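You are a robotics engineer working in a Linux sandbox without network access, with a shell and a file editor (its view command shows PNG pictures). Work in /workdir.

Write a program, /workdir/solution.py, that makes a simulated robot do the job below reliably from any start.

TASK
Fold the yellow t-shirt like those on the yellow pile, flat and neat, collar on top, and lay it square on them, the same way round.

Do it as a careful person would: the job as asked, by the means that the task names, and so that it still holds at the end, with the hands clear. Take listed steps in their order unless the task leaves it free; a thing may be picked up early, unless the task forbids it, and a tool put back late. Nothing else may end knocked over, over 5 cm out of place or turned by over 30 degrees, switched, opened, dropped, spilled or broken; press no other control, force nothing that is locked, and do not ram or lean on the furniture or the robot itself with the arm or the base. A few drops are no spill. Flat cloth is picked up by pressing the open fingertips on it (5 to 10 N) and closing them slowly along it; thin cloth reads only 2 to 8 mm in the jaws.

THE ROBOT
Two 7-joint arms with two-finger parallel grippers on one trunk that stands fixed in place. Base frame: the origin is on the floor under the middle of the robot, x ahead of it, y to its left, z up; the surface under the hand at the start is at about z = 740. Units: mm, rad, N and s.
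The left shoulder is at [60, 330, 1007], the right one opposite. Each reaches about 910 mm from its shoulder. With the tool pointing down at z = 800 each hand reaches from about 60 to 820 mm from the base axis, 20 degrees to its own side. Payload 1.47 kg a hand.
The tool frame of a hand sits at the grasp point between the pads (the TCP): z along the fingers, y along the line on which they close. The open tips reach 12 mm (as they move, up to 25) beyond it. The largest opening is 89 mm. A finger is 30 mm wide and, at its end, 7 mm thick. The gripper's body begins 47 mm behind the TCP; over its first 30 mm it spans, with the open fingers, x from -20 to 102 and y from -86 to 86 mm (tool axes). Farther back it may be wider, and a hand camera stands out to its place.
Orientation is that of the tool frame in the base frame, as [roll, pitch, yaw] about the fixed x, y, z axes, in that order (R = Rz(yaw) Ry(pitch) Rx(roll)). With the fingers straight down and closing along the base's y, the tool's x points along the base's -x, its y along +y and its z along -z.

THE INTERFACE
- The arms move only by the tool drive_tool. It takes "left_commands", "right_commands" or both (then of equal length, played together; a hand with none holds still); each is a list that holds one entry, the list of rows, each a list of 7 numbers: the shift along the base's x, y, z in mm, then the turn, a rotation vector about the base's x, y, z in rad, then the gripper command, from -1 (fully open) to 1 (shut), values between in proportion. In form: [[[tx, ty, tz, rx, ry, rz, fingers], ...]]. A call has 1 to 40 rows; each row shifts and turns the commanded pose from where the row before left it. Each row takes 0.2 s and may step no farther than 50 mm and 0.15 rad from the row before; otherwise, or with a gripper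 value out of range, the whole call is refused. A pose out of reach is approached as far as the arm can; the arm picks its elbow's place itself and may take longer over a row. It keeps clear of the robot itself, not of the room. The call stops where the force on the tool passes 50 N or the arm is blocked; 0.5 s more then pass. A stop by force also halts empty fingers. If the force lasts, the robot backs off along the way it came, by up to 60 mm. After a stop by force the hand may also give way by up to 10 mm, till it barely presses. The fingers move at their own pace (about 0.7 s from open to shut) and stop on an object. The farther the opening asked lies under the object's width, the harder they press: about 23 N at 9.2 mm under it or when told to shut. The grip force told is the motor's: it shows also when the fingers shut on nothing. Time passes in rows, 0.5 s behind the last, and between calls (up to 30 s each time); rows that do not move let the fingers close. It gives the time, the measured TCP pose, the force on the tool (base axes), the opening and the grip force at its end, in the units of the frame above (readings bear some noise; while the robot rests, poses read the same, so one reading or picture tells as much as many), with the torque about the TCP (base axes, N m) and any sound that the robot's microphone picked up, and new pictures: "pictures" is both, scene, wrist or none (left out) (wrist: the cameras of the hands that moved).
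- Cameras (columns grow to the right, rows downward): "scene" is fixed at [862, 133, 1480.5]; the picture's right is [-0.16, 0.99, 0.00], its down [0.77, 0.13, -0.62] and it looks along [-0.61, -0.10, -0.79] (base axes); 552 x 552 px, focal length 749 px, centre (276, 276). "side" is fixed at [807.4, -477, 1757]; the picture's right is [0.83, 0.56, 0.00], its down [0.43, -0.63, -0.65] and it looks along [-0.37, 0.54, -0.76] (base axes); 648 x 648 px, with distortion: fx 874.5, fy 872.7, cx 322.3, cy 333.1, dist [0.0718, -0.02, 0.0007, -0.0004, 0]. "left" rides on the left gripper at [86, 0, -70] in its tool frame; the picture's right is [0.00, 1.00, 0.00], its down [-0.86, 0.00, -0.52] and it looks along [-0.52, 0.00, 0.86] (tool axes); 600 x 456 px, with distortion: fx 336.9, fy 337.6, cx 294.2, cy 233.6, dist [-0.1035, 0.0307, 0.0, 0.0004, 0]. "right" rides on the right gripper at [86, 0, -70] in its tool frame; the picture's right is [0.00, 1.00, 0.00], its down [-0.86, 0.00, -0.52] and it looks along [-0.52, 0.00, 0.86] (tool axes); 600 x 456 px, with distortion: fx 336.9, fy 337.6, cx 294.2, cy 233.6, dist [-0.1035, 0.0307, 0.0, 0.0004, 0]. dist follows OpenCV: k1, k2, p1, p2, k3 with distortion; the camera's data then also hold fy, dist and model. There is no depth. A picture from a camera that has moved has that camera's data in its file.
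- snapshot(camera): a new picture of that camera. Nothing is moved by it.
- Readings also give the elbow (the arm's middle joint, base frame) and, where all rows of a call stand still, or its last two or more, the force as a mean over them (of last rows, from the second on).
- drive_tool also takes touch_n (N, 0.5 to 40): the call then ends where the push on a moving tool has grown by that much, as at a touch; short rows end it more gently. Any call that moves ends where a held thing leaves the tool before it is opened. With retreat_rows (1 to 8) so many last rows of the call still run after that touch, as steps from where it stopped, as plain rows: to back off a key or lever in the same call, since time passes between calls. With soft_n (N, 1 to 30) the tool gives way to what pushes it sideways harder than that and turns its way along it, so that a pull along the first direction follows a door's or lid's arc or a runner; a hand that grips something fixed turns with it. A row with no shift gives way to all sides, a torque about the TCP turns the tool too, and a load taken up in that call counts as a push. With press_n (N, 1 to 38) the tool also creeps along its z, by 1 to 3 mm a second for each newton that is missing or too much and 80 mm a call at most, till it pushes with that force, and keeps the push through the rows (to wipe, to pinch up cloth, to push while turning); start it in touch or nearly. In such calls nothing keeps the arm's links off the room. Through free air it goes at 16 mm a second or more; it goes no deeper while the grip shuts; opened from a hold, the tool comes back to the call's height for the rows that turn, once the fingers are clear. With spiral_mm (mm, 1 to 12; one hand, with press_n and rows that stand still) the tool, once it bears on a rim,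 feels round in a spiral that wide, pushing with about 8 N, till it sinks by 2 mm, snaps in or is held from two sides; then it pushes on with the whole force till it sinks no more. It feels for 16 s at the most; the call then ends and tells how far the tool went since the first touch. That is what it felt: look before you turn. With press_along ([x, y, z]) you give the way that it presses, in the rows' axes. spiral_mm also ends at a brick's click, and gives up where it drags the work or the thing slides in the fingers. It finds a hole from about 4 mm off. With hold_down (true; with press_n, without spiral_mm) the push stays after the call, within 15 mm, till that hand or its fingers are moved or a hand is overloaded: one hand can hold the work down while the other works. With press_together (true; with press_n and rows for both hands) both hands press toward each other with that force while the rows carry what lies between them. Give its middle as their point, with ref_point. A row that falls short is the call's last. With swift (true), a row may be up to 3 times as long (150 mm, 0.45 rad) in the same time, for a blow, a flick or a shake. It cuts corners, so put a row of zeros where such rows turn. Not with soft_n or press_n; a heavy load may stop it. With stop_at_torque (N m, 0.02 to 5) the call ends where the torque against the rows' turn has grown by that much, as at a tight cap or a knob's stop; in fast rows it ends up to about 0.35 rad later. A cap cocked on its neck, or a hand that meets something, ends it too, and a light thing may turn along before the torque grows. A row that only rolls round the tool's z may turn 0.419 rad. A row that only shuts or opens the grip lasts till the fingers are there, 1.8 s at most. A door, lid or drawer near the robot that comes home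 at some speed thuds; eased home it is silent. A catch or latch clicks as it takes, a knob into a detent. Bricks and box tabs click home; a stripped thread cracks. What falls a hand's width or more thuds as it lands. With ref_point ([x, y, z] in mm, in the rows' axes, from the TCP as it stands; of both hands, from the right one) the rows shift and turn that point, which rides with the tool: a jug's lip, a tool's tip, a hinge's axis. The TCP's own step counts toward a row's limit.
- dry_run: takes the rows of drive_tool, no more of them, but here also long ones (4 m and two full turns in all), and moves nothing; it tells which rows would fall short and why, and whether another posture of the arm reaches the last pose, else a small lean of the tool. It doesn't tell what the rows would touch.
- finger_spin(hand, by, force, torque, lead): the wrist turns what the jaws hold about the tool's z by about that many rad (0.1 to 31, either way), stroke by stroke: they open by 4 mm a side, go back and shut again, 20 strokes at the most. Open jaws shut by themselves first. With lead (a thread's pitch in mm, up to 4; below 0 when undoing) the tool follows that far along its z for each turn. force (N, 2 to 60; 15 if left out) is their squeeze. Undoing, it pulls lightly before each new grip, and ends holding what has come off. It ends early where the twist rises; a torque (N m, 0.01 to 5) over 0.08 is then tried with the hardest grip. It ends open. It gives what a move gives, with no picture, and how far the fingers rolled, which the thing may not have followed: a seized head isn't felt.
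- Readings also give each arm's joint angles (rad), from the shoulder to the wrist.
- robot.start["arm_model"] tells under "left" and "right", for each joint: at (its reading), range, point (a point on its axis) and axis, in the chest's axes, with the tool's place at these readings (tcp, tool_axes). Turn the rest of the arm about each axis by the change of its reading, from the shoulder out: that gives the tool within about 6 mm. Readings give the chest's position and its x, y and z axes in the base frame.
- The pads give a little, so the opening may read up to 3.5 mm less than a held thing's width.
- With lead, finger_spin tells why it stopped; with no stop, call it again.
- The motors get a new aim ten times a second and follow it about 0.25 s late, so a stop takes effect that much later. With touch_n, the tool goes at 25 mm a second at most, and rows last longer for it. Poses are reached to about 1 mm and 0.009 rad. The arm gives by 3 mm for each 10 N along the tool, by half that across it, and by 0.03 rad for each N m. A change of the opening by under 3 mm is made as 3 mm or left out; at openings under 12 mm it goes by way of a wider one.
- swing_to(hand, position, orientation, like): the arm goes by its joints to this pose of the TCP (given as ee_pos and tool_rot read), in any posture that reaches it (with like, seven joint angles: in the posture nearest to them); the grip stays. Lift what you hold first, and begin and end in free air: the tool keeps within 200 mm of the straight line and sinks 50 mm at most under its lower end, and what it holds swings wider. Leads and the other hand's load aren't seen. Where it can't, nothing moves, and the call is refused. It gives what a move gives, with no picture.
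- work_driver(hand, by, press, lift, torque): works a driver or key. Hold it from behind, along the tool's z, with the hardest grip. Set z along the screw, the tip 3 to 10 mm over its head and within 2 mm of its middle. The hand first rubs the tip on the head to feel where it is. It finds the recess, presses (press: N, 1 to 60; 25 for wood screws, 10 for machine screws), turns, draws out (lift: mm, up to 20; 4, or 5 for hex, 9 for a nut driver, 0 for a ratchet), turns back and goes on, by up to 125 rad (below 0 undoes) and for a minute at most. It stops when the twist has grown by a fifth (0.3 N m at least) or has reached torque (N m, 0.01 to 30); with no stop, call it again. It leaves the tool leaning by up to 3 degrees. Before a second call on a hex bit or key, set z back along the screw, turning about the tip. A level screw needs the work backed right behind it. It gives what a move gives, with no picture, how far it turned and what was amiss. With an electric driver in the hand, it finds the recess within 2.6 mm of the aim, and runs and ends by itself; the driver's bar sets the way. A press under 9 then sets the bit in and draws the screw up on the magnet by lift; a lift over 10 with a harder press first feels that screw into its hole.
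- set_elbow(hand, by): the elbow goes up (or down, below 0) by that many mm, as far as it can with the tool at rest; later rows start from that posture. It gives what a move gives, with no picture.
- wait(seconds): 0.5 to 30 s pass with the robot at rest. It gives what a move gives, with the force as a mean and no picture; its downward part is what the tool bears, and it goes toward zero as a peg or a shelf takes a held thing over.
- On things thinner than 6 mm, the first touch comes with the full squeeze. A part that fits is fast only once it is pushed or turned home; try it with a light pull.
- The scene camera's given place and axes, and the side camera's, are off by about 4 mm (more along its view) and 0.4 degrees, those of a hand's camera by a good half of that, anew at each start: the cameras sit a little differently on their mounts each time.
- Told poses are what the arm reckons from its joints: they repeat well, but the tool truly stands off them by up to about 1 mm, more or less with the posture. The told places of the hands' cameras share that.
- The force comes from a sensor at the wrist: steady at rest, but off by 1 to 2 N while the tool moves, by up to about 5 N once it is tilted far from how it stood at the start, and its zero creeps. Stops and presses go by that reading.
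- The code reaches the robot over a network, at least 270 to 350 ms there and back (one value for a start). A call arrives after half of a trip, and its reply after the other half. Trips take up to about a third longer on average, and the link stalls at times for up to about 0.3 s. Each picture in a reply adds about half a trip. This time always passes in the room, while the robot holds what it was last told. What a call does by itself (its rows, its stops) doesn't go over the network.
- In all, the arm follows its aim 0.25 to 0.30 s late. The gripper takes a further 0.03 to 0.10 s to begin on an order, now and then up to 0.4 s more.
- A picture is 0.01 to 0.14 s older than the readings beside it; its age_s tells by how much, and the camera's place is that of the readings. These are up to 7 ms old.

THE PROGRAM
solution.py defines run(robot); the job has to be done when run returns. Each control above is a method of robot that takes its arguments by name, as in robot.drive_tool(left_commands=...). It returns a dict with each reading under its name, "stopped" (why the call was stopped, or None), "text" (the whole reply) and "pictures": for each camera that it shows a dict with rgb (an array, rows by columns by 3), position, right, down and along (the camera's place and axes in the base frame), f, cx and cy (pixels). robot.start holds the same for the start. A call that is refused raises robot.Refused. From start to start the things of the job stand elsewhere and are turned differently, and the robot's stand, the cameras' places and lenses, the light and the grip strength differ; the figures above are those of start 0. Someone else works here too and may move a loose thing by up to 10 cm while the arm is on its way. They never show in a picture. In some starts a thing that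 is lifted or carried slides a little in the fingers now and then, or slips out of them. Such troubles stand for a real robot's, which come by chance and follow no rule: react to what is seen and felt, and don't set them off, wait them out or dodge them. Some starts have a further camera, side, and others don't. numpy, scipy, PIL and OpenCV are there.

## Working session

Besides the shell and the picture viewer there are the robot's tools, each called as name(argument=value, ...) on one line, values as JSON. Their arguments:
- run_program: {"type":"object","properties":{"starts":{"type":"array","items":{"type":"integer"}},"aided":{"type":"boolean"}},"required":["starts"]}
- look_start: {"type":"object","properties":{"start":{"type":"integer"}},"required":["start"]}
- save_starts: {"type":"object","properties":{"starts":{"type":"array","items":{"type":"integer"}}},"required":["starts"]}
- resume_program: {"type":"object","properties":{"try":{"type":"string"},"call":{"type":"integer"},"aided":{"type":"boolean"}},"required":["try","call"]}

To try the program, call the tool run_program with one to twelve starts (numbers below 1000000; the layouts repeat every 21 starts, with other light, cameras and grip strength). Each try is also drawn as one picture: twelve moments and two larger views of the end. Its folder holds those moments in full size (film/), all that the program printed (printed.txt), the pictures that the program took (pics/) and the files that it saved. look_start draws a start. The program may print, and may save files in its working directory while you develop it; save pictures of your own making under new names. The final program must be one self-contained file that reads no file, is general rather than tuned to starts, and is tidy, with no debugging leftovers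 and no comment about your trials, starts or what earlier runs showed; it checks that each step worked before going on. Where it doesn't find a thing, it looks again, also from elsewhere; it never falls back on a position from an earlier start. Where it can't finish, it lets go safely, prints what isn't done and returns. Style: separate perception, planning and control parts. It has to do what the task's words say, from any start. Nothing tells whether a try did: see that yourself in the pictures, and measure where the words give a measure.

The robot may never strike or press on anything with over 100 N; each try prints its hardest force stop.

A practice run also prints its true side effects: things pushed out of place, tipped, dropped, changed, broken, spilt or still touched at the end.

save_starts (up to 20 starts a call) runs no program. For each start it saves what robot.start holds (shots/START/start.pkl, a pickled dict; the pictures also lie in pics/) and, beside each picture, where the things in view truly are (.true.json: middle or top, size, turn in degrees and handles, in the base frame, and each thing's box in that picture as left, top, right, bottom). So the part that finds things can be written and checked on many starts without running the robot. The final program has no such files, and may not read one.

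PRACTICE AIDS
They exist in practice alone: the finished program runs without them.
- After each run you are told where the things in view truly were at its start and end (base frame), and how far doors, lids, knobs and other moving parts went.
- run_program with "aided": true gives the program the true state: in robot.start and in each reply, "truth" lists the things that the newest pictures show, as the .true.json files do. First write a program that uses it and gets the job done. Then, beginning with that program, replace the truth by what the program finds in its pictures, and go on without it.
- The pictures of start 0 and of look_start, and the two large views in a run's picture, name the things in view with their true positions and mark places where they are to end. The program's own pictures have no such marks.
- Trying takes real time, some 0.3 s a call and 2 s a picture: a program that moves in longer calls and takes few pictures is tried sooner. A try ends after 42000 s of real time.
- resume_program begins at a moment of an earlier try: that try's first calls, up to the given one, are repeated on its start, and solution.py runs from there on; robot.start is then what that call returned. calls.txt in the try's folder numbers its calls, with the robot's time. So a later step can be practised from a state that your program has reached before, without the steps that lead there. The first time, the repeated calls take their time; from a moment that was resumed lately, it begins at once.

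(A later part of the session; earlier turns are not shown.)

```bash
cd /workdir; cat src/c_plan.py
```

```text
# ======================================================================================
# Planning
# ======================================================================================

SHOULDERS = {"left": 60 + 330j, "right": 60 - 330j}
SHOULDER_HEIGHT = 1007.0 - TABLE_Z
UPPER_ARM, FOREARM, ELBOW_CRANK, WRIST_OFFSET, HAND_LENGTH = 297.7, 351.2, 0.223, 76.0, 271.4
MAST, MAST_RADIUS = -20 + 0j, 100.0
RUB_RADIUS = 80.0  # how far from its middle the pile rubs on the table, on average
WIDE_OPEN = 89.0
FINGERTIP = 24.4  # how far nearly shut fingers reach beyond the TCP
# The hand as balls: x, y, z from the fingertips in tool axes, and radius.
HAND_BALLS = np.array([(0, 18, -19, 16), (0, -18, -19, 16), (0, 0, -55, 30), (0, 55, -95, 32), (0, -55, -95, 32),
                       (84, 0, -100, 32), (0, 0, -130, 48), (0, 0, -200, 45), (0, 0, -280, 55)], float)
RADII = np.concatenate([HAND_BALLS[:, 3], np.full(4, 55.0)])
WALL_RADII = np.concatenate([HAND_BALLS[:, 3] + 20, np.full(4, 130.0)])  # the arm picks its elbow's place itself
ORDERS = ((0, 1), (1, 0))  # which of two grips the left and the right hand take
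UNFOLDABLE = 16.0          # the cost of a site from which the shirt has to be moved again
BEARINGS = np.exp(2j * np.pi * np.arange(24) / 24)


def finger_reach(opening):
    """How far the fingertips reach beyond the TCP at this opening."""
    return np.sqrt(55 ** 2 - (opening / 2 - 9) ** 2) - 30


@dataclass
class Pose:
    """Where a hand's fingertips are and how it is held. Yaw and lean may be arrays."""
    point: complex
    height: float  # of the lowest edge of the fingertips over the table
    yaw: complex   # the side on which the camera stands out; the jaws close across it
    lean: complex  # the way the fingers point off the vertical, and by how many rad

    def axes(self):
        zero = np.zeros(np.shape(self.yaw))
        spin = Rotation.from_rotvec(np.stack([zero, zero, np.angle(self.yaw)], -1))
        tilt = Rotation.from_rotvec(np.stack([np.imag(self.lean), -np.real(self.lean), zero], -1))
        return tilt.as_matrix() @ spin.as_matrix() * [1, -1, -1]

    def tip(self, axes):
        return in_space(self.point, self.height + 13 * np.abs(axes[..., 2, 0]) + 10 * np.abs(axes[..., 2, 1]))


def penalty(value, fine, limit):
    """Zero up to the fine value, one at the limit and infinite beyond it."""
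    share = np.maximum((value - fine) / (limit - fine), 0)
    return np.where(share > 1, np.inf, share ** 2)


def cheapest(ways):
    """Out of ways that begin with their cost."""
    return min(ways, key=lambda way: way[0])


def posture(hand, poses):
    """Balls that fill the arm with its elbow up in each of these poses, and the cost of its joints' strain."""
    axes = poses.axes()
    tip, along = poses.tip(axes), axes[..., 2]
    shoulder = in_space(SHOULDERS[hand], SHOULDER_HEIGHT)
    flange = tip - HAND_LENGTH * along - shoulder
    forearm = normed(flange)
    for _ in range(2):
        aside = normed(forearm - dot(forearm, along) * along)
        wrist = flange - WRIST_OFFSET * aside
        out = normed(wrist)
        stretch = dot(wrist, out)
        up = normed([0, 0, 1] - out[:, 2:] * out)
        ahead = np.clip((stretch ** 2 + UPPER_ARM ** 2 - FOREARM ** 2) / (2 * stretch), -UPPER_ARM, UPPER_ARM)
        elbow = ahead * out + np.sqrt(UPPER_ARM ** 2 - ahead ** 2) * up
        hinge, line = np.cross(up, out), normed(wrist - elbow)
        forearm = np.cos(ELBOW_CRANK) * line + np.sin(ELBOW_CRANK) * np.cross(hinge, line)
    twist, bend, roll = np.arccos(np.clip([dot(np.cross(aside, along), hinge), dot(forearm, along), dot(aside, axes[..., 0])], -1, 1))
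    strain = (0.4 * penalty(stretch, 585, 630) + 0.8 * penalty(-stretch, -290, -185) + 0.4 * penalty(twist, 1.0, 2.1)
              + 0.4 * penalty(-bend, -0.45, -0.1) + 0.6 * penalty(roll, 1.4, 2.5))
    palm = tip[:, None] + np.swapaxes(axes @ HAND_BALLS[:, :3].T, 1, 2)
    arm = shoulder + wrist[:, None] + np.linspace(0, 1, 4)[:, None] * (elbow - wrist)[:, None]
    return np.concatenate([palm, arm], 1), strain[:, 0]


@dataclass
class Hold:
    """Two grips by which the whole shirt is lifted, to be laid down again with the hands leading."""
    grips: np.ndarray      # where they lie on the table, the one on the shirt's +u side (seen from its back) first
    place: complex         # where that one is on the shirt; the other is its mirror image
    lead: complex          # the way the hands go in the shirt's frame
    length: float          # of what hangs below the hands
    footprint: np.ndarray  # points that the shirt covers once it lies
    next_place: complex = None  # where it is taken if it has to be spread again; None if its parts are not known

    @property
    def known(self):
        return self.next_place is not None

    def course(self, site, side):
        """Where the hands are, as (points, height), when they begin and end laying it with the left one on this side."""
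        end = dict(zip(HANDS, (site.world(place) for place in both_sides(self.place, side))))
        back = site.turn * self.lead * (self.length + P["extra"])
        return ({hand: point - back for hand, point in end.items()}, self.length + P["start_h"]), (end, P["end"])


@dataclass
class Fold:
    """Grips that are turned over a line, all in the shirt's frame."""
    grips: np.ndarray
    line: complex    # a point of the line
    across: complex  # the way over it
    layers: tuple    # how thick the cloth lies under each grip when it is over, in mm
    takeup: float    # by how much the grips stop short of their mirror images
    askew: float     # by how many rad the jaws may be turned off the line

    def goals(self):
        goals = self.grips + self.across * (2 * np.real((self.line - self.grips) / self.across) - self.takeup)
        return goals + P["tension"] * unit(goals - goals[::-1])

    def route(self, frame, order):
        """The arcs of the hands."""
        hands, ways = dict(zip(HANDS, order)), self.goals() - self.grips
        return [({hand: frame.world(self.grips[i] + share * ways[i]) for hand, i in hands.items()},
                 {hand: share * self.layers[i] + rise * abs(ways[i]) for hand, i in hands.items()}, 1)
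                for share, rise in ((0.12, 0.2), (0.35, 0.33), (0.6, 0.31), (0.85, 0.16), (1.0, 0.0))]


class Push:
    """An even slide of the pile from one frame to another, by two fingertips at one of its sides. Frames may be arrays."""

    def __init__(self, start, goal):
        self.start, self.angle = start, np.angle(goal.turn / start.turn)
        self.shift = start.local(goal.origin) / self.bent(self.angle)
        self.way = 1j ** np.rint(np.angle(self.shift) / (np.pi / 2))
        half = np.where(np.abs(self.way.real) > 0.5, PILE_HALF, 1j * np.conj(PILE_HALF))
        run = np.maximum(np.real(self.shift / self.way), 1.0)
        drift = np.imag(self.shift / self.way) / run
        aside = -RUB_RADIUS ** 2 * self.angle / run - half.real * drift  # where the force has to act
        self.contact = self.way * (-half.real - 9 + 1j * aside)
        self.cost = 1 + run / 1000 + penalty(np.abs(drift), 0.05, 0.3) + penalty(np.abs(aside) - half.imag, -100, -60)

    @staticmethod
    def bent(angle):
        """The chord of an arc of unit length that turns by this angle."""
        return np.exp(0.5j * angle) * np.sinc(angle / (2 * np.pi))

    def pile(self, share):
        angle = share * self.angle
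        return Frame(self.start.world(share * self.shift * self.bent(angle)), self.start.turn * np.exp(1j * angle))

    def pose(self, hand, share, gap=0.0):
        """The open hand, with its camera away from the pile, after this share of the way."""
        pile = self.pile(share)
        point, yaw = pile.world(self.contact - gap * self.way), -pile.turn * self.way
        lean = unit(point - SHOULDERS[hand]) * np.clip((np.abs(point - SHOULDERS[hand]) - 660) / 400, 0, 0.18)
        return Pose(point, 4 + finger_reach(WIDE_OPEN) - FINGERTIP + 38 * np.abs(np.imag(lean / yaw)), yaw, lean)

    def poses(self, hand, count):
        """From beside the pile to the end of the way, and back off it."""
        return ([self.pose(hand, 0, 35)] + [self.pose(hand, share) for share in np.linspace(0, 1, count)] + [self.pose(hand, 1, 25)])


def both_sides(place, side=1):
    """A place on the shirt and its mirror image, the one on this side first."""
    return np.array([place, mirrored(place)])[::side]


def side_fold(side, corner, sleeve):
    return Fold(np.array([corner, sleeve]), both_sides(FOLD_START, side)[0], -side * np.exp(-1j * side * FOLD_TAPER),
                (P["hem_h"], P["sleeve_h"]), P["takeup"], 0.55)


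def cross_fold(corners):
    return Fold(np.array(corners), -1j * P["cross"], 1j, (P["cross_h"], P["cross_h"]), P["takeup2"], 1.1)


# The collar is left out of the footprint, as it may stand out over the table's edge.
FOOTPRINT = both_halves(np.array([-28j, 80 - 28j, 140 - 45j, 185 - 75j, 215 - 120j, 205 - 195j, 162 - 260j, 160 - 340j, 158 - 426j,
                                  80 - 428j, -428j, 80 - 300j, -210j, 80 - 130j]))
USUAL_HEM, USUAL_SHOULDER, USUAL_SPINE = 140 - 413j, 130 - 55j, 62 - 198j
USUAL_FOLDS = [side_fold(side, side * 145 - 408j, side * 195 - 115j) for side in (1, -1)] + [cross_fold(both_sides(62 - 415j))]
PILE_RIM = resampled(np.append(box(PILE_HALF), PILE_HALF), 51)


def shoulder_hold(grips, arc, inset):
    at = int(arc / STEP)
    place = HALF_SHAPE[at] - 1j * inset * unit(HALF_SHAPE[at + 5] - HALF_SHAPE[at - 5]) + P["slack"] / 2
    return Hold(grips, place, 1j, SHIRT_LENGTH + place.imag, FOOTPRINT, USUAL_HEM)


def hem_hold(grips, inset, slack):
    half, length = min(HEM_HALF - inset - 3, (abs(grips[0] - grips[1]) + slack) / 2), SHIRT_LENGTH - inset - 5
    return Hold(grips, half - 1j * length, -1j, length, FOOTPRINT, USUAL_SHOULDER)


def loose_hold(half):
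    """The hold of a shirt that hangs from two unknown places, each so far from the middle."""
    length = np.clip(650 - 1.5 * half, 300, 430)
    end = -1j * (length + 30)
    outline = np.array([25j, half / 2 + 25j, half + 35 + 25j, half + 10 - 100j, half + 0.55 * end, 120 + end, end, 90 - 170j])
    return Hold(None, half + 0j, 1j, length, both_halves(outline))


class Planner:
    """Chooses how the hands are held and where the shirt goes, given the table and the pile."""

    def __init__(self, table, pile):
        self.table, self.pile = table, pile
        self.tried = []  # sites that have not led on, and are shunned for that

    # ---- quick guesses, for many places at once

    def off_pile(self, points, height=0.0):
        """Distance of points from the pile; below zero inside it."""
        local = self.pile.local(points)
        over = np.abs(local.real) - PILE_HALF.real - 4, np.abs(local.imag) - PILE_HALF.imag - 4, height - PILE_HEIGHT
        return np.sqrt(sum(np.maximum(part, 0) ** 2 for part in over)) + np.minimum(np.maximum(np.maximum(*over[:2]), over[2]), 0)

    def reach_cost(self, hand, point, height=0.0):
        """How hard it is for a hand to work at these points."""
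        distance, most = np.abs(point - SHOULDERS[hand]), 860 + 0.08 * min(height, 400)
        return (penalty(distance, 690, most) + (1.5 if height < 100 else 0.1) * penalty(distance, most - 45, most)
                + penalty(-np.hypot(distance, 0.7 * height), -390, -280) + penalty(-np.real(point) - 0.1 * height, -300, -225) + penalty(-self.table.off_walls(point), -170, -100))

    def pair_cost(self, left, right, height=0.0):
        """The same for both hands at once; they work best side by side, the more so the nearer they are."""
        twist = penalty(np.abs(np.angle((left - right) / 1j)), 0.5, 1.95) * (220 / np.clip(np.abs(left - right), 140, 300)) ** 2
        return self.reach_cost("left", left, height) + self.reach_cost("right", right, height) + twist

    def stroke_cost(self, sites, fold):
        """The same for both ends of a fold at these sites, with the hands that suit best."""
        points = [[sites.world(grip) for grip in grips] for grips in (fold.grips, fold.goals())]
        return np.min([np.max([self.pair_cost(at[i], at[j]) for at in points], 0) for i, j in ORDERS], 0)

    def hold_cost(self, sites, place, side):
        """The same for taking a place and its mirror image, with the left hand on this side."""
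        return self.pair_cost(*(sites.world(grip) for grip in both_sides(place, side)))

    def folding_cost(self, sites):
        """How hard it is to fold a shirt at these sites and to take it from there."""
        askew = 2 * penalty(np.abs(np.angle(sites.turn / 1j)), 0.1, 0.9)
        return askew + self.hold_cost(sites, USUAL_SPINE, 1) + sum(self.stroke_cost(sites, fold) for fold in USUAL_FOLDS)

    def course_cost(self, hold, sites, side):
        start, end = hold.course(sites, side)
        return self.pair_cost(*start[0].values(), start[1]) + self.pair_cost(*end[0].values())

    def edge_cost(self, points):
        """How badly cloth at these points (last axis) comes near the table's edge."""
        return 1.5 * penalty(-self.table.margin(points).min(-1), -50, 5)

    def pile_cost(self, points):
        """The same for the pile."""
        return 1.5 * penalty(-self.off_pile(points).min(-1), -70, -8)

    def free_spot(self, hand, avoid=None):
        """A place with room for the shirt that both hands reach, and this one with ease; clear of the pile's way to a frame."""
        spots = MAP[::10, ::10].ravel()
        room = np.minimum(self.table.margin(spots), self.off_pile(spots))
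        shared = sum(np.minimum(self.reach_cost(either, spots), 2) for either in HANDS)
        if avoid is not None:
            room, shared = np.minimum(room, Planner(self.table, avoid).off_pile(spots)), 0
        return spots[np.argmin(self.reach_cost(hand, spots) + shared + 3 * penalty(-room, -240, 0))]

    # ---- how to hold the hands

    def options(self, hand, poses, cost):
        """The best of one hand's possible poses, with their balls and costs."""
        balls, strain = posture(hand, poses)
        points, heights = balls[..., 0] + 1j * balls[..., 1], balls[..., 2] - TABLE_Z
        by_pile = self.off_pile(points, heights) - RADII
        room = np.min([by_pile, heights - RADII, np.abs(points - MAST) - MAST_RADIUS - RADII, self.table.off_walls(points) - WALL_RADII], 0)
        cost = cost + strain + penalty(-room[:, 2:].min(1), -20, -5) + 0.3 * penalty(-by_pile[:, :2].min(1), -2, 3)
        best = np.argsort(cost)[:30]
        return [Pose(poses.point, poses.height, poses.yaw[i], poses.lean[i]) for i in best], balls[best], cost[best]

    @staticmethod
    def stance(choices):
        """The cost and the best pose for each hand out of its options, with the arms clear of each other."""
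        if len(choices) == 1:
            (hand, (poses, _, cost)), = choices.items()
            return cost[0], {hand: poses[0]}
        (lefts, a, cost_a), (rights, b, cost_b) = choices["left"], choices["right"]
< truncated lines 281-288 >
...EARINGS[np.abs(np.angle(BEARINGS)) < askew + 0.1],
                                                       [-0.2, 0.0, 0.2, 0.35, 0.5, 0.65, 0.8]))
        cost = (turns.imag / 0.7) ** 2 + ((tilts - 0.3) / 0.9) ** 2
        return self.stance({hand: self.options(hand, Pose(point, height, ridges[hand] * turns, ridges[hand] * turns * tilts),
                                               cost + 0.5 * penalty(-self.table.margin(point), -35, -14))
                            for hand, point in points.items()})

    def carry(self, stance, route, most=np.inf):
        """The cost and the stances of a route of (points, height, turn of the held cloth); gives up over the most cost."""
        leans = np.append(0, np.outer([0.15, 0.3, 0.5, 0.7, 0.9, 1.1, 1.3], BEARINGS))
        twists, shifts = (a.ravel() for a in np.meshgrid(np.exp(0.3j * np.arange(-3, 4)), np.arange(-1, len(leans))))
        square = {hand: pose.yaw for hand, pose in stance.items()}
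        stances, worst = [], 0.0
        for points, heights, turn in route:
            choices = {}
            for hand, point in points.items():
                height = heights[hand] if isinstance(heights, dict) else heights
                square[hand] *= turn
                yaw, kept = square[hand] * twists, stance[hand].lean * turn
                lean = np.where(shifts < 0, kept, leans[shifts])
                cost = (0.8 * np.angle(twists) ** 2 + 0.3 * np.abs(yaw - stance[hand].yaw * turn) ** 2 + 0.6 * np.abs(lean - kept) ** 2
                        + np.abs(lean) ** 2 * 8 / (20 + height) + 2 * np.minimum(np.real(lean / yaw), 0) ** 2)
                near = cost < 2.5
                choices[hand] = self.options(hand, Pose(point, height, yaw[near], lean[near]), cost[near])
            cost, stance = self.stance(choices)
            if cost >= most:
                return np.inf, []
            stances.append(stance)
            worst = max(worst, cost)
        return worst, stances

    def handle(self, points, ridge, route, **pinching):
        """The cost and the stances of pinching at these points and carrying the cloth along a route."""
        starts = [self.pinch(points, {hand: sense * ridge for hand, sense in zip(points, senses)}, **pinching)
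                  for senses in product((1, -1), repeat=len(points))]
        best = np.inf, []
        for cost, stance in sorted(starts, key=lambda way: way[0]):
            if cost + 0.2 < best[0]:
                worst, stances = self.carry(stance, route, (best[0] - cost) / 0.7)
                best = cheapest([best, (cost + 0.7 * worst, [stance] + stances)])
        return best

    # ---- spreading

    def reachable(self, hold, side, step):
        """The sites on the table at which the hands can lay the held shirt, and what that costs."""
        sites = frame_grid(np.arange(self.table.front - 20, 930, step), np.arange(-600, 720, step), np.radians(np.arange(0, 360, step / 2)))
        cost = self.course_cost(hold, sites, side)
        sites, cost = sites[np.isfinite(cost)], cost[np.isfinite(cost)]
        cost += self.edge_cost(sites[:, None].world(hold.footprint))
        return sites[np.isfinite(cost)], cost[np.isfinite(cost)]

    def outlook(self, hold, sites, face):
        """How hard it is to go on from these sites; the face is 1 if the shirt's back is up and -1 if its front is."""
        shunned = sum(0.7 * sites.is_near(site, 100, 0.3) for site in self.tried)
        if not hold.known:
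            middle = sites.world(hold.footprint.mean())
            return shunned + 2 * sum(np.minimum(self.reach_cost(hand, middle), 3) + penalty(np.abs(middle - SHOULDERS[hand]), 500, 1500)
                                     for hand in HANDS)
        again = np.minimum(self.hold_cost(sites, hold.next_place, face), 3 + self.hold_cost(sites, hold.next_place, -face))
        again = np.minimum(again, 6)
        folding = self.folding_cost(sites) if face == 1 else np.inf
        return shunned + np.minimum(folding + 0.3 * again, UNFOLDABLE + again)

    def sites(self, hold, side, order):
        """Different sites for laying the held shirt, as (cost, site, side, order)."""
        sites, cost = self.reachable(hold, side, 15)
        cost += self.pile_cost(sites[:, None].world(hold.footprint)) + self.outlook(hold, sites, side if order == ORDERS[0] else -side)
        for apart in np.geomspace(18, 200, 20):
            if np.isfinite(cost).any():
                site = sites[np.argmin(cost)]
                yield cost.min(), site, side, order
                cost[sites.is_near(site, apart, apart / 400)] = np.inf

    def rise(self, points, span, height):
        """A route that lifts what both hands hold until it hangs free over the table."""
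        middle = (points["left"] + points["right"]) / 2
        middle = np.clip(middle.real, max(440, self.table.front + 100), 560) + 1j * np.clip(middle.imag, -100, 100)
        middle = middle.real + 1j * min(middle.imag, self.table.walls[1] - 400)
        top = {"left": middle + 0.5j * span, "right": middle - 0.5j * span}
        return [(points, 120.0, 1)] + glide((points, 120.0), (top, height))

    @staticmethod
    def laying(hold, site, side, now):
        """The routes from (points, height) to where laying begins, and from there to its end."""
        start, end = hold.course(site, side)
        return glide(now, (start[0], max(now[1], start[1]))) + [(*start, 1)], glide(start, end)

    def spreading(self, hold):
        """The cost of lifting the shirt by a hold and laying it down, with the site and the stances.

        The stances come as the pinch, the way through the air and the way down on to the table.
        """
        taking = {order: self.pair_cost(*hold.grips[list(order)]) for order in ORDERS}
        choices = [(cost + taking[order], *rest) for order in ORDERS if np.isfinite(taking[order])
                   for side in (1, -1) for cost, *rest in self.sites(hold, side, order)]
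        best = np.inf, None, None, None, None
        for cost, site, side, order in sorted(choices, key=lambda choice: choice[0]):
            if cost + 2.0 < best[0]:
                points = dict(zip(HANDS, hold.grips[list(order)]))
                rise = self.rise(points, 2 * hold.place.real, hold.length + 70)
                approach, descent = self.laying(hold, site, side, rise[-1][:2])
                effort, stances = self.handle(points, unit(points["left"] - points["right"]), rise + approach + descent)
                if stances:
                    effort += self.folding_effort(site) if cost < UNFOLDABLE else 8
                    best = cheapest([best, (cost + effort, site, stances[0], stances[1:-len(descent)], stances[-len(descent):])])
        return best

    def spreading_held(self, hold, stance):
        """The same for a shirt that hangs from the hands already."""
        now = {hand: pose.point for hand, pose in stance.items()}, stance["left"].height
        best = np.inf, None, None, None
        for cost, site, side, _ in sorted((way for side in (1, -1) for way in self.sites(hold, side, ORDERS[0])), key=lambda way: way[0]):
            if cost + 0.2 < best[0]:
                approach, descent = self.laying(hold, site, side, now)
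                effort, stances = self.carry(stance, approach + descent)
                best = cheapest([best, (cost + effort, site, stances[:len(approach)], stances[len(approach):])])
        return best

    # ---- folding

    def fold(self, fold, frame):
        """The cost of a fold and its stances from the pinch on."""
        return cheapest(self.handle(dict(zip(HANDS, frame.world(fold.grips[list(order)]))), 1j * frame.turn * fold.across,
                                    fold.route(frame, order), askew=fold.askew) for order in ORDERS)

    def folding_effort(self, site):
        """The cost of all folds at a site, given that the shirt will lie a little off it."""
        return 0.25 * sum(min(self.fold(fold, Frame(site.world(off * fold.across), site.turn))[0], 16)
                          for fold in USUAL_FOLDS for off in (-12, 12))

    # ---- laying it on the pile

    def landing(self, grips, length):
        """Where the hands are, as (points, height), when the hanging packet meets the pile, and when it lies."""
        over = {hand: self.pile.world(-grip.real + 1j * (PILE_HALF.imag + P["sink"] + (grip - np.mean(grips)).imag))
                for hand, grip in zip(HANDS, grips)}
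        goals = {hand: point - 1j * self.pile.turn * length for hand, point in over.items()}
        return (over, PILE_HEIGHT + length + 10), (goals, PILE_HEIGHT + P["spine_h"])

    def descent(self, grips, length):
        (over, high), end = self.landing(grips, length)
        return glide((over, high - 25), end, 80.0)

    def delivery(self, frame, grips, length):
        """The cost and the stances of lifting the folded shirt by its spine and laying it face up on the pile.

        The stances come as the pinch, the way through the air and the way down on to the pile.
        """
        points = dict(zip(HANDS, frame.world(grips)))
        over, descent = self.landing(grips, length)[0], self.descent(grips, length)
        lifted = {hand: point + 0.6j * frame.turn * length for hand, point in points.items()}, over[1]
        lift = [(points, 40.0, 1)] + glide((points, 40.0), lifted, 250.0)
        cost, stances = self.handle(points, frame.turn, lift + glide(lifted, over) + descent, askew=0.55)
        return cost, stances[:1], stances[1:-len(descent)], stances[-len(descent):]

    # ---- sliding the pile

    def landing_cost(self, piles):
        """How hard it is to lay the packet on the pile at these places."""
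        ends = Planner(self.table, piles).landing(both_sides(USUAL_SPINE), PACKET_LENGTH)
        return np.minimum(3 * np.max([self.pair_cost(*points.values(), height) for points, height in ends], 0), UNFOLDABLE)

    def room_cost(self, piles):
        """How hard it is to spread, fold and deliver the shirt with the pile at these places."""
        hold = shoulder_hold(None, P["arc"], P["fold_inset"])
        sites, cost = self.reachable(hold, 1, 20)
        cost += self.folding_cost(sites)
        good = np.flatnonzero(cost < min(cost.min() + 4, UNFOLDABLE))
        good = good[np.argsort(cost[good])[np.unique(np.geomspace(1, len(good), 400).astype(int)) - 1]] if len(good) else good
        covered = sites[good][:, None].world(hold.footprint)
        room = [np.min(cost[good] + Planner(self.table, piles[i]).pile_cost(covered), initial=2 * UNFOLDABLE) for i in range(len(piles.turn))]
        return room + 0.5 * self.landing_cost(piles)

    def pusher_cost(self, push, hand, cloth=None):
        """How hard a push is for this hand."""
        costs = []
        for pose in push.poses(hand, 4):
            out = pose.point - SHOULDERS[hand]
            cost = (penalty(np.abs(out), 660, 750) + self.reach_cost(hand, pose.point) + penalty(np.abs(np.angle(pose.yaw / out)), 1.6, 2.65)
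                    + penalty(-self.table.margin(pose.point), 0, 40))
            costs.append(cost + (0 if cloth is None else np.clip((cloth.depth(pose.point) + 50) / 25, 0, 4)))
        return np.max(costs, 0)

    def push_cost(self, start, goals, cloth=None):
        """How hard it is to slide the pile to these goals, keeping it on the table and off the shirt."""
        push = Push(start, goals)
        cost = push.cost + np.min([self.pusher_cost(push, hand, cloth) for hand in HANDS], 0)
        rims = np.concatenate([push.pile(share)[:, None].world(PILE_RIM) for share in (0.25, 0.5, 0.75, 1.0)], -1)
        cost += penalty(-self.table.margin(rims).min(-1), -30, 0)
        return cost if cloth is None else cost + penalty(cloth.depth(rims).max(-1), -50, -5)

    def push(self, wish, home, cloth):
        """The hand and the push that serve a wish, a cost for places of the pile, best; or None if it may stay.

        The pile goes only where one more push brings it home again with ease.
        """
        near = frame_grid(*2 * [np.arange(-420, 421, 20)], np.arange(-8, 9) * 0.15)
        goals = Frame(home.world(near.origin), home.turn * near.turn)
        goals = goals[np.isfinite(Push(self.pile, goals).cost)]
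        back = np.where(goals.is_near(home, 25, 0.2), 0, self.push_cost(goals, home))
        cost = self.push_cost(self.pile, goals, cloth) + np.where(back < 2.2, back, np.inf)
        goals, cost = goals[np.isfinite(cost)], 0.6 + 0.6 * cost[np.isfinite(cost)]
        cost = np.append(cost, 0) + wish(Frame(np.append(goals.origin, self.pile.origin), np.append(goals.turn, self.pile.turn)))
        note("wish", len(cost), float(cost[-1]), float(cost.min()))
        if np.argmin(cost) == len(cost) - 1:
            return None
        push = Push(self.pile, goals[np.argmin(cost)])
        return min(HANDS, key=lambda hand: self.pusher_cost(push, hand, cloth)), push


def glide(start, end, step=150.0):
    """A route from one (points, height) to another; what two hands hold turns with them and is not stretched."""
    (a, low), (b, high) = start, end
    middles = [np.mean(list(points.values())) for points in (a, b)]
    growth, angle = 1.0, 0.0
    if len(a) == 2:
        spans = [(points["left"] - points["right"]) / 1j for points in (a, b)]
        growth, angle = abs(spans[1] / spans[0]), np.angle(spans[1]) - np.angle(spans[0])
    count = int(np.ceil(max(np.hypot(abs(middles[1] - middles[0]), high - low) / step, abs(angle) / 0.5, 1)))
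    route = []
    for share in np.arange(1, count + 1) / count:
        frame = Frame(middles[0] + share * (middles[1] - middles[0]), np.exp(1j * angle * share) * (1 + share * (growth - 1)))
        route.append(({hand: frame.world(point - middles[0]) for hand, point in a.items()},
                      low + share * (high - low), np.exp(1j * angle / count)))
    return route


def look_pose(hand, target, height):
    """The pose that holds a hand's camera this high, as nearly over the target as it can."""
    offset = target - SHOULDERS[hand]
    out = np.clip(abs(offset), 430, 640)
    pose = Pose(0j, 0.0, unit(offset), unit(offset) * (0.34 + np.arctan2(abs(offset) - out, height)))
    axes = pose.axes()
    tip = in_space(SHOULDERS[hand] + unit(offset) * out, height) - axes @ [86, 0, -70 - FINGERTIP]
    return Pose(tip[0] + 1j * tip[1], tip[2] - pose.tip(axes)[2], pose.yaw, pose.lean)


def looking_hand(table, target, height):
    """The hand that looks down on a target best."""
    def cost(hand):
        pose = look_pose(hand, target, height)
        balls, _ = posture(hand, replace(pose, yaw=np.array([pose.yaw]), lean=np.array([pose.lean])))
        room = np.min(table.off_walls(1j * balls[..., 1]) - WALL_RADII)
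        return abs(abs(target - SHOULDERS[hand]) - 540) + 4 * max(10 - room, 0)
    return min(HANDS, key=cost)


def rest_pose(hand):
    """A pose from which a hand neither hides the table nor hinders the other one."""
    return Pose(SHOULDERS[hand] + 300, 380.0, 1 + 0j, 0.1 + 0j)
```

```bash
cd /workdir; cat src/d_ctrl.py
```

```text
# ======================================================================================
# Control
# ======================================================================================

PINCH_OPEN, SHUT = 34.0, 0.0
PINCH_FORCE = 6.0
HOVER = 110.0
ELBOW_UP = [0.0, -0.3, 0.0, 1.3, 0.0, 1.2, 0.0]


class Arms:
    """Moves the hands through poses and reads their sensors."""

    def __init__(self, robot, table):
        self.robot, self.table, self.reading = robot, table, robot.start
        self.jaws = {hand: WIDE_OPEN for hand in HANDS}

    # ---- sensing

    def tcp(self, hand):
        return np.array(self.reading[hand + "_ee_pos"], float)

    def axes(self, hand):
        return Rotation.from_euler("xyz", self.reading[hand + "_tool_rot"]).as_matrix()

    def tip(self, hand):
        return self.tcp(hand) + FINGERTIP * self.axes(hand)[:, 2]

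    def pose(self, hand):
        axes, tip = self.axes(hand), self.tip(hand)
        lean = unit(complex(*axes[:2, 2])) * np.arccos(np.clip(-axes[2, 2], -1, 1))
        yaw = unit(complex(*Rotation.from_rotvec([-lean.imag, lean.real, 0]).apply(axes[:, 0])[:2]))
        level = Pose(complex(*tip[:2]), 0.0, yaw, lean)
        return Pose(level.point, tip[2] - level.tip(axes)[2], yaw, lean)

    def stance(self, hands=HANDS):
        return {hand: self.pose(hand) for hand in hands}

    def opening(self, hand):
        return self.reading[hand + "_gripper_width"]

    def holds(self, hand):
        return self.jaws[hand] == SHUT and self.opening(hand) > 0.7

    def swivel(self, hand):
        """How far the elbow stands to the left of the upright plane through shoulder and wrist."""
        wrist = complex(*(self.tip(hand) - HAND_LENGTH * self.axes(hand)[:, 2])[:2]) - SHOULDERS[hand]
        return np.imag((complex(*self.reading[hand + "_elbow"][:2]) - SHOULDERS[hand]) / unit(wrist))

    def is_wound(self, hand):
        """Whether the upper arm or the forearm is twisted far about itself."""
        joints = self.reading[hand + "_joint angles"]
        return max(abs(joints[2]), abs(joints[4])) > 1.6

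    def photo(self, hand):
        picture = self.robot.snapshot(camera=hand)["pictures"][hand]
        return Photo(picture, self.tcp(hand), self.axes(hand), self.opening(hand))

    # ---- moving

    def swing(self, hand, pose):
        """Go to a pose by the joints, ending with the elbow up and the wrist unwound."""
        axes = pose.axes()
        self.reading = self.robot.swing_to(hand=hand, position=(pose.tip(axes) - FINGERTIP * axes[:, 2]).tolist(),
                                           orientation=Rotation.from_matrix(axes).as_euler("xyz").tolist(), like=ELBOW_UP)
        if self.reading["stopped"]:
            raise Setback(f"a swing was stopped: {self.reading['stopped']}")

    def raise_elbows(self, hands):
        """Bring elbows back up that have sunk to the side."""
        for hand in hands:
            beside_wall = self.table.off_walls(1j * self.reading[hand + "_elbow"][1]) < 150
            if abs(self.swivel(hand)) > (40 if beside_wall else 110):
                note("swivel", float(self.swivel(hand)))
                self.reading = self.robot.set_elbow(hand=hand, by=120)
                note("swivel", float(self.swivel(hand)))

    def drive(self, rows, **options):
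        """Play rows of (shift, turn) for each hand, with the jaws as they are set; gives why they were stopped."""
        by_wall = any(self.table.off_walls(SHOULDERS[hand]) < 260 for hand in rows)
        count = P["chunk"] if by_wall and not options else 40  # short calls let the elbows be watched
        for first in range(0, len(next(iter(rows.values()))), count):
            self.raise_elbows(rows)
            commands = {hand + "_commands": [[[*map(float, row), command(self.jaws[hand])] for row in steps[first:first + count]]]
                        for hand, steps in rows.items()}
            self.reading = self.robot.drive_tool(**commands, **options)
            if self.reading["stopped"]:
                break
        return self.reading["stopped"]

    def rows_through(self, stances, paces):
        """Rows that lead the fingertips straight from stance to stance, so many mm in each row."""
        now = {hand: (self.tip(hand), self.axes(hand)) for hand in stances[0]}
        rows = {hand: [] for hand in now}
        for stance, pace in zip(stances, np.broadcast_to(paces, len(stances))):
            goal = {hand: (pose.tip(pose.axes()), pose.axes()) for hand, pose in stance.items()}
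            shifts = {hand: goal[hand][0] - now[hand][0] for hand in now}
            turns = {hand: Rotation.from_matrix(goal[hand][1] @ now[hand][1].T).as_rotvec() for hand in now}
            count = max(int(np.ceil(max(np.linalg.norm(shifts[hand]) / pace, np.linalg.norm(turns[hand]) / 0.14, 0.1))) for hand in now)
            for hand, (tip, axes) in now.items():
                shares = np.linspace(0, 1, count + 1)[:, None]
                tcps = tip + shares * shifts[hand] - FINGERTIP * Rotation.from_rotvec(shares * turns[hand]).apply(axes[:, 2])
                rows[hand] += [np.append(shift, turns[hand] / count) for shift in np.diff(tcps, axis=0)]
            now = goal
        return rows

    def follow(self, stances, paces=45.0, jaws=None, touch=None):
        """Move through stances; with touch, gives whether that force ended the move early."""
        if jaws is not None:
            self.jaws.update({hand: jaws for hand in stances[0]})
        stopped = self.drive(self.rows_through(stances, paces), **({"touch_n": touch} if touch else {}))
        if stopped and touch:
            return True
        if stopped:
            raise Setback(f"a move was stopped: {stopped}")
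        for hand, pose in stances[-1].items():
            if np.linalg.norm(pose.tip(pose.axes()) - self.tip(hand)) > 15:
                raise Setback(f"the {hand} hand fell short of its goal")
        return False

    def travel(self, stance, jaws):
        """Bring empty hands to a stance in free air, by the joints if the straight way is barred."""
        try:
            self.follow([stance], jaws=jaws)
        except Setback:
            for poses in ({hand: rest_pose(hand) for hand in HANDS}, stance):
                for hand, pose in poses.items():
                    self.swing(hand, pose)
        for hand, pose in stance.items():
            if self.is_wound(hand):
                with suppress(self.robot.Refused):
                    self.swing(hand, pose)

    # ---- handling cloth

    def pinch(self, stance, opening, thickness, shift=0j):
        """From above, press the open fingertips on the cloth and shut them, shifting the hands meanwhile."""
        self.follow([raised(stance, thickness + 45)], jaws=opening)
        self.follow([raised(stance, thickness)], 10, touch=10)
        openings = np.concatenate([np.full(P["still"], opening), np.linspace(opening, SHUT, P["shut"] + 1)[1:]])
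        shifts = -np.diff(openings, prepend=opening) / opening * shift
        rises = np.diff(np.maximum.accumulate(finger_reach(openings)), prepend=finger_reach(opening)) * P["rise"]
        rows = [np.column_stack([pairs(shifts), rises, np.zeros((len(rises), 3)), command(openings)]).tolist()]
        self.jaws.update({hand: SHUT for hand in stance})
        self.reading = self.robot.drive_tool(**{hand + "_commands": rows for hand in stance}, press_n=PINCH_FORCE, press_along=[0, 0, -1])
        if self.reading["stopped"] or not all(self.holds(hand) for hand in stance):
            raise Setback("a pinch took no cloth")

    def carry(self, stances, paces):
        """Move with cloth in the fingers and make sure that it is still there."""
        self.follow(stances, paces)
        if not all(self.holds(hand) for hand in stances[0]):
            raise Setback("the cloth slipped out of the fingers")

    def release(self, stance, away=0j):
        """Open the fingers, stroke what they held flat in the given direction and lift them."""
        with suppress(Setback):
            self.follow([raised(stance, 0, away * 0.5 * PINCH_OPEN)], 6, jaws=PINCH_OPEN)
            self.follow([raised(stance, 2, away * P["sweep"]), raised(stance, 30, away * (P["sweep"] + 8)),
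                         raised(stance, HOVER, away * (P["sweep"] + 8))], [12, 20, 45])
        self.lift(stance)

    def push(self, stances):
        """From above the first stance, lower the open fingers and lead them through the stances; then lift them."""
        self.follow([raised(stances[0], 70)])
        if self.follow(stances[:1], 10, touch=8) and self.pose(*stances[0]).height > 5:
            raise Setback("something lies beside the pile")
        if self.follow(stances[1:-1], 10, touch=15):
            raise Setback("the pile does not slide")
        self.follow([stances[-1], raised(stances[-1], HOVER + 10)], [10, 30])

    def lift(self, hands):
        """Open these hands and raise them, a little towards their shoulders, until they are clear of the table's things."""
        for hand in hands:
            pose = self.pose(hand)
            if self.jaws[hand] == SHUT:
                self.jaws[hand] = PINCH_OPEN
                self.drive({hand: [np.zeros(6)]})
            if pose.height < HOVER - 10:
                with suppress(Setback):
                    self.follow([raised({hand: pose}, 25), raised({hand: pose}, HOVER + 20 - pose.height, 25 * unit(SHOULDERS[hand] - pose.point))], 20)


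def command(opening):
    return 1 - 2 * opening / WIDE_OPEN


def raised(stance, by, shift=0j):
    return {hand: Pose(pose.point + shift, pose.height + by, pose.yaw, pose.lean) for hand, pose in stance.items()}
```

```bash
cd /workdir; cat src/e_job.py
```

```text
# ======================================================================================
# The job
# ======================================================================================

LOOK_HEIGHT, CLOSE_HEIGHT = 570.0, 440.0


class Job:
    """Looks at the shirt, takes the step that its state calls for, and looks again."""

    def __init__(self, robot):
        self.table = Table()
        self.arms = Arms(robot, self.table)
        self.plan = None
        self.cloth = None
        self.near = 550 + 100j  # where to look for the shirt
        self.meant = None       # the form that the last fold was to give
        self.passes = []        # the holds by which the shirt has been spread
        self.last_grips = []    # where the hands last laid it down
        self.setbacks = 0       # in a row
        self.home = None        # where the pile stood before it was slid
        self.top = None         # how the shirt lies on the pile, in the pile's frame, once it does

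    # ---- looking

    def photo_of(self, target, height=LOOK_HEIGHT):
        """A picture from above; the other hand keeps out of the way."""
        hand = looking_hand(self.table, target, height)
        self.arms.travel({h: look_pose(h, target, height) if h == hand else rest_pose(h) for h in HANDS}, WIDE_OPEN)
        self.arms.drive({hand: [np.zeros(6)]})
        photo = self.arms.photo(hand)
        self.table.add(photo.top_view(0))
        return photo

    def survey(self):
        """Find the table and the pile, and roughly the shirt."""
        for hand in HANDS:
            self.arms.swing(hand, look_pose(hand, 540 + 0.88j * SHOULDERS[hand].imag, LOOK_HEIGHT))
        photos = [self.arms.photo(hand) for hand in HANDS]
        for photo in photos:
            self.table.add(photo.top_view(0))
        for target in (720 - 400j, 720 + 0j, 720 + 400j, 450 - 550j, 450 + 550j, 400 + 0j):
            piles = [pile for photo in photos for pile in find_piles(photo, self.table)]
            if piles:
                break
            photos.append(self.photo_of(target))
        else:
            raise Setback("the pile is not to be seen")
        self.plan = Planner(self.table, piles[0])
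        cloth = Cloth(photos, self.table, self.plan.pile)
        self.near = cloth.middle if cloth.found else self.near

    def pile_in(self, photo):
        """The pile as this picture shows it, or None."""
        top = self.top or Frame(0j, 1 + 0j)
        for seen in find_piles(photo, self.table, PILE_HEIGHT + (PACKET_HEIGHT if self.top else 0)):
            pile = Frame(seen.world(top.local(0)), seen.turn / top.turn)
            if abs(pile.origin - self.plan.pile.origin) < 140:
                return pile
        return None

    def find_pile(self):
        """Look at the pile again, as it may have been moved; gives False if something covers it."""
        for height in (CLOSE_HEIGHT, LOOK_HEIGHT):
            pile = self.pile_in(self.photo_of(self.plan.pile.origin, height))
            if pile is not None:
                self.plan.pile = pile
                return True
        return False

    def look(self):
        """See the whole shirt, from more places if one picture does not show all of it."""
        photos, target = [], self.near
        elsewhere = [450 + 0j, 500 + 400j, 500 - 400j, 800 + 200j, 800 - 200j]
        while len(photos) < 6:
            photos.append(self.photo_of(target))
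            self.cloth = Cloth(photos, self.table, self.plan.pile)
            if not self.cloth.found:
                target = elsewhere[(len(photos) - 1) % len(elsewhere)]
            elif len(self.cloth.unseen) >= 5:
                target = (self.cloth.unseen[len(self.cloth.unseen) // 2] + self.cloth.middle) / 2
            else:
                break
        if self.cloth.found:
            self.near = self.cloth.middle

    # ---- taking hold and letting go

    def inset(self):
        """How far inside its edge the cloth is taken; it varies after a setback."""
        return P["fold_inset"] + 6.0 * (self.setbacks % 3)

    def hover(self, stance, opening):
        idle = {hand: rest_pose(hand) for hand in HANDS if hand not in stance}
        above = {hand: raised(stance, HOVER + 60, 30 * unit(SHOULDERS[hand] - pose.point))[hand] for hand, pose in stance.items()}
        self.arms.travel({**above, **idle}, opening)
        self.arms.follow([raised(stance, HOVER)])

    def take(self, stance, opening=PINCH_OPEN, thickness=5.0, shift=0j):
        """Pinch the cloth, after a look from close by that it still lies there."""
        self.hover(stance, opening)
        if not all(self.cloth.still_at(self.arms.photo(hand), pose.point) for hand, pose in stance.items()):
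            raise Setback("the shirt has been moved")
        self.arms.pinch(stance, opening, thickness, shift)

    def put_down(self, hand, avoid=None):
        """Lay what one hand holds on a free part of the table."""
        pose, spot = self.arms.pose(hand), self.plan.free_spot(hand, avoid)
        along = 1j * unit(spot - SHOULDERS[hand]) * np.sign(SHOULDERS[hand].imag)
        above = {hand: spot - 100 * along}, 430.0
        route = [({hand: pose.point}, max(pose.height, 200.0), 1)]
        route += glide(route[0][:2], above) + glide(above, ({hand: spot + 100 * along}, 50.0))
        self.near, self.meant = spot, None
        _, stances = self.plan.carry({hand: pose}, route)
        if stances:
            self.arms.follow(stances, 35)
        self.arms.lift([hand])

    def let_go(self):
        """Put down whatever still hangs in the fingers, and lift the open hands."""
        holding = [hand for hand in HANDS if self.arms.holds(hand) and self.arms.pose(hand).height > 130][:1]
        others = [hand for hand in HANDS if hand not in holding]
        with suppress(Setback, self.arms.robot.Refused):
            self.arms.lift(others)
            for hand in holding:
                self.arms.follow([{other: rest_pose(other) for other in others}])
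                self.put_down(hand)
        with suppress(Setback, self.arms.robot.Refused):
            self.arms.lift(HANDS)

    def fetch(self, points, height=0.0, avoid=None):
        """Take the shirt with one hand at whichever of these points suits best, and put it on a free spot."""
        cost, stance = cheapest(self.plan.pinch({hand: point}, {hand: unit(point - SHOULDERS[hand])}, height)
                                for hand in HANDS for point in points)
        if not np.isfinite(cost):
            raise Setback("the shirt is out of reach")
        self.hover(stance, P["tip_open"])
        self.arms.pinch(stance, P["tip_open"], 25.0)
        self.passes, self.last_grips = [], []
        self.put_down(*stance, avoid)

    # ---- sliding the pile

    def slide_pile(self, wish):
        """Slide the pile to where it serves a wish clearly better; gives False if it stays."""
        home = self.home or self.plan.pile
        way = self.plan.push(wish, home, self.cloth if self.cloth.found and not self.top else None)
        if way is None:
            return False
        hand, push = way
        note("push", hand, push.start, push.pile(1.0))
        stances = [{hand: pose} for pose in push.poses(hand, 9)]
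        self.hover(stances[0], WIDE_OPEN)
        self.home, self.plan.pile = home, push.pile(0.5)
        self.arms.push(stances)
        self.plan.pile = push.pile(1.0)
        return True

    def return_pile(self):
        """Slide the pile towards where it stood; gives True once it is there."""
        if self.home is None:
            return True
        self.find_pile()
        if not self.top:
            self.look()
        note("home", self.plan.pile, self.home)
        if self.plan.pile.is_near(self.home, 25, 0.2):
            return True
        if self.slide_pile(lambda piles: (piles.off(self.home)[0] / 15) ** 2 + (piles.off(self.home)[1] / 0.15) ** 2):
            return False
        near = self.plan.pile.is_near(self.home, 45, 0.45)
        if not near and not self.top and self.cloth.found:
            self.fetch(self.cloth.inner_points(), avoid=self.home)
        return near

    # ---- spreading

    def holds(self):
        """The holds that the shirt offers, by the hem first and then by the shoulders."""
        cloth, inset, holds = self.cloth, self.inset(), {}
        if self.meant:
            corners = np.array([cloth.corner_grip(self.meant.frame, side, inset + 5 + 1j * inset) for side in (1, -1)])
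            return {"hem": hem_hold(self.meant.frame.world(corners), inset, 0.0)} if abs(corners[0] - corners[1]) > 100 else {}
        face = -1 if cloth.face_up else 1
        hem = cloth.hem(self.last_grips if self.passes[-1:] == ["tips"] else ())
        if hem is not None:
            corners = np.array(hem) + unit(hem[0] - hem[1]) * both_sides(-inset - 5 + 1j * inset)
            holds["hem"] = hem_hold(corners[::face], inset, 20.0)
        shoulders = cloth.shoulders(P["arc"], hem)
        if shoulders is not None:
            holds["shoulders"] = shoulder_hold((cloth.along(shoulders) + inset * cloth.inward(shoulders))[::face], P["arc"], inset)
        return holds

    def spread(self, flat):
        """Lift the shirt by the best hold that it offers and lay it down flatter.

        Hem and shoulders take turns, as each takes out the tucks that the other keeps in.
        """
        holds = self.holds()
        for name in sorted(holds, key=lambda name: self.passes[-1:] == [name]):
            if self.passes[-2:] != 2 * [name] or flat:
                cost, site, stance, flight, descent = self.plan.spreading(holds[name])
                note("way", name, cost, site)
                if np.isfinite(cost):
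                    note("chosen", name)
                    self.take(stance)
                    self.passes.append(name)
                    return self.lay(holds[name], site, flight, descent)
        stances = self.far_tips() if self.passes[-3:] != 3 * ["tips"] else None
        return self.shake_out(stances) if stances else self.fetch(self.cloth.inner_points())

    def far_tips(self):
        """The stances that take and lift two corners of the outline, far apart and far from the last grips; or None."""
        cloth, plan = self.cloth, self.plan
        tips = cloth.along(cloth.tips(0.55))
        grips = tips + (self.inset() + 2) * unit(cloth.middle - tips)
        merits = [0.05 * np.sum(np.abs(MAP[cloth.mask] - tip) < 40) + 0.5 * min((abs(tip - grip) for grip in self.last_grips), default=0)
                  for tip in tips]
        ways = []
        for i, j in permutations(range(len(tips)), 2):
            span = abs(grips[i] - grips[j])
            cost = 15 * plan.pair_cost(grips[i], grips[j]) - min(span, 300) - merits[i] - merits[j]
            if span > 150 and np.isfinite(cost):
                ways.append((cost, span, {"left": grips[i], "right": grips[j]}))
        for _, span, points in sorted(ways, key=lambda way: way[0])[:8]:
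            rise = plan.rise(points, span, 490.0)
            apart = plan.rise(points, 440.0, 490.0)[-1][:2]
            _, stances = plan.handle(points, unit(points["left"] - points["right"]), rise + [(*apart, 1)])
            if stances:
                return stances[:-1]
        return None

    def shake_out(self, stances):
        """Lift the shirt by two corners of its outline, stretch it and lay it down."""
        self.take(stances[0], P["tip_open"], 8.0)
        self.passes.append("tips")
        self.meant = None
        self.arms.carry(stances[1:], 35)
        hold = loose_hold(self.stretch(stances[-1]) / 2)
        cost, site, flight, descent = self.plan.spreading_held(hold, self.arms.stance())
        note("tips", cost, site, float(hold.place.real))
        if not np.isfinite(cost):
            raise Setback("there is no room to lay the shirt down")
        self.plan.tried.append(site)
        self.lay(hold, site, flight, descent)

    def stretch(self, stance):
        """Draw the hands apart until the cloth is taut; gives how far apart they may be."""
        middle = (stance["left"].point + stance["right"].point) / 2
        apart = {"left": raised(stance, 0, middle + 255j - stance["left"].point)["left"],
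                 "right": raised(stance, 0, middle - 255j - stance["right"].point)["right"]}
        taut = self.arms.follow([apart], 5, touch=2.4)
        if not all(self.arms.holds(hand) for hand in HANDS):
            raise Setback("the cloth slipped out of the fingers")
        return abs(self.arms.pose("left").point - self.arms.pose("right").point) - (14 if taut else 0)

    def lay(self, hold, site, flight, descent):
        """Let the hanging shirt touch the table with its lower end, and draw it out flat."""
        self.near, self.meant = site.world(hold.footprint.mean()), None
        self.arms.carry(flight, [35] * (len(flight) - 1) + [20])
        self.arms.carry(descent, P["pace"])
        self.arms.release(descent[-1], site.turn * hold.lead)
        self.last_grips = [pose.point for pose in descent[-1].values()]

    # ---- folding

    def next_folds(self, form):
        """The folds that may come next, with the forms that they give."""
        cloth, frame, inset = self.cloth, form.frame, self.inset()
        if len(form.folded) == 2:
            return [(cross_fold([cloth.corner_grip(frame, side, inset + 4 + 1j * inset) for side in (1, -1)]), form)]
        return [(side_fold(side, cloth.corner_grip(frame, side, inset + 18j), cloth.sleeve_grip(frame, side, inset + 3)),
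                 replace(form, folded=form.folded + (side,))) for side in (1, -1) if side not in form.folded]

    def fold(self, form):
        """Make the next fold; gives False if the hands cannot make all that are to come where the shirt lies."""
        ways = [(*self.plan.fold(fold, form.frame), fold, meant) for fold, meant in self.next_folds(form)]
        note("folds", [way[0] for way in ways])
        cost, stances, fold, meant = max(ways, key=lambda way: way[0])
        if not form.folded:
            cost += self.plan.fold(USUAL_FOLDS[-1], form.frame)[0] + self.plan.hold_cost(form.frame, USUAL_SPINE, 1)
        if not np.isfinite(cost):
            return False
        across = form.frame.turn * fold.across
        self.take(stances[0], thickness=5.0 + 2.5 * len(form.folded) * (len(form.folded) - 1), shift=across * PINCH_OPEN / 2)
        self.meant = meant
        self.arms.carry(stances[1:], 15)
        self.arms.release(stances[-1], across)
        return True

    # ---- laying it on the pile

    def deliver(self, form):
        """Lift the folded shirt by its spine and lay it on the pile; gives False if it is out of reach."""
        frame = self.cloth.middle_line(form)
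        grips = np.array([self.cloth.corner_grip(frame, side, 22 + 1j * (self.inset() + 2)) for side in (1, -1)])
        cost, pinch, flight, descent = self.plan.delivery(frame, grips, form.length)
        note("delivery", cost)
        if not np.isfinite(cost):
            return False
        self.take(pinch[0], P["spine_open"], 20.0)
        self.arms.carry(flight, 30)
        self.meant, self.passes = None, []
        if self.pile_moved():
            over = self.plan.landing(grips, form.length)[0]
            now = {hand: pose.point for hand, pose in flight[-1].items()}, over[1]
            _, descent = self.plan.carry(flight[-1], glide(now, over) + self.plan.descent(grips, form.length))
            if not descent:
                raise Setback("the pile has been moved out of reach")
        self.arms.carry(descent, 15)
        self.arms.release(descent[-1], -1j * self.plan.pile.turn)
        return True

    def pile_moved(self):
        """Whether the cameras of the hands that hang over the pile see it in a new place."""
        piles = [pile for pile in (self.pile_in(self.arms.photo(hand)) for hand in HANDS) if pile is not None]
        note("piles", [self.plan.pile.local(pile.origin) for pile in piles])
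        moved = bool(piles) and all(abs(pile.origin - self.plan.pile.origin) > 12 for pile in piles)
        if moved:
            self.plan.pile = Frame(np.mean([pile.origin for pile in piles]), unit(np.mean([pile.turn for pile in piles])))
        return moved

    def lies_on_pile(self):
        """Whether the shirt on top of the pile shows its print in the right place and keeps within the edges."""
        pile = self.plan.pile
        for height in (CLOSE_HEIGHT, LOOK_HEIGHT):
            photo = self.photo_of(pile.origin, height)
            for top in find_piles(photo, self.table, PILE_HEIGHT + PACKET_HEIGHT):
                off, askew = pile.local(top.origin), np.angle(top.turn / pile.turn)
                note("top", off, float(np.degrees(askew)), [overhang(photo, self.table, pile, a) for a in (5, 10, 15, 20)])
                if max(abs(off.real), abs(off.imag)) < 24 and abs(askew) < 0.2 and overhang(photo, self.table, pile, 22) < 200 or P.get("halt"):
                    self.top = Frame(off, top.turn / pile.turn)
                    return True
        return False

    def take_off_pile(self):
        self.fetch(self.plan.pile.world(np.array([0, 50j, -50j])), PILE_HEIGHT)

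    # ---- one step after the other

    def advance(self):
        """Look, and take the next step; gives True once the shirt lies on the pile."""
        if self.plan is None:
            self.survey()
        self.find_pile()
        self.look()
        if not self.cloth.found:
            self.take_off_pile()
            return False
        form = self.cloth.form(self.meant)
        note("form", *([form.frame, form.length, str(list(form.folded) or {})] if form else []))
        if form is not None and not self.cloth.face_up and self.setbacks < 4:
            if not form.doubled:
                if self.fold(form):
                    return False
            elif self.slide_pile(self.plan.landing_cost):
                return False
            elif self.deliver(form):
                if self.lies_on_pile():
                    return True
                self.take_off_pile()
                return False
        if form and not self.cloth.face_up:
            self.plan.tried.append(form.frame)
        if self.setbacks % 3 == 2 or self.meant and len(self.meant.folded) == 2 and self.cloth.area < 60000:
            self.fetch(self.cloth.inner_points())
        elif self.setbacks or not self.slide_pile(self.plan.room_cost):
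            self.spread(form is not None and not form.folded)
        return False

    def repeat(self, step, most):
        """Take a step again and again, also after setbacks, until it tells that its work is done."""
        self.setbacks = 0
        for _ in range(most):
            try:
                if step():
                    return True
                self.setbacks = 0
            except (Setback, self.arms.robot.Refused) as trouble:
                print("Setback:", trouble)
                self.setbacks += 1
                self.let_go()
        return False


def run(robot):
    job = Job(robot)
    folded = job.repeat(job.advance, P["rounds"])
    returned = job.repeat(job.return_pile, 5)
    if not folded:
        print("Not done: the shirt does not lie folded on the pile.")
    if not returned:
        print("Not done: the pile does not stand where it stood.")
    if folded and returned:
        print("Done: the shirt lies folded on the pile.")
```

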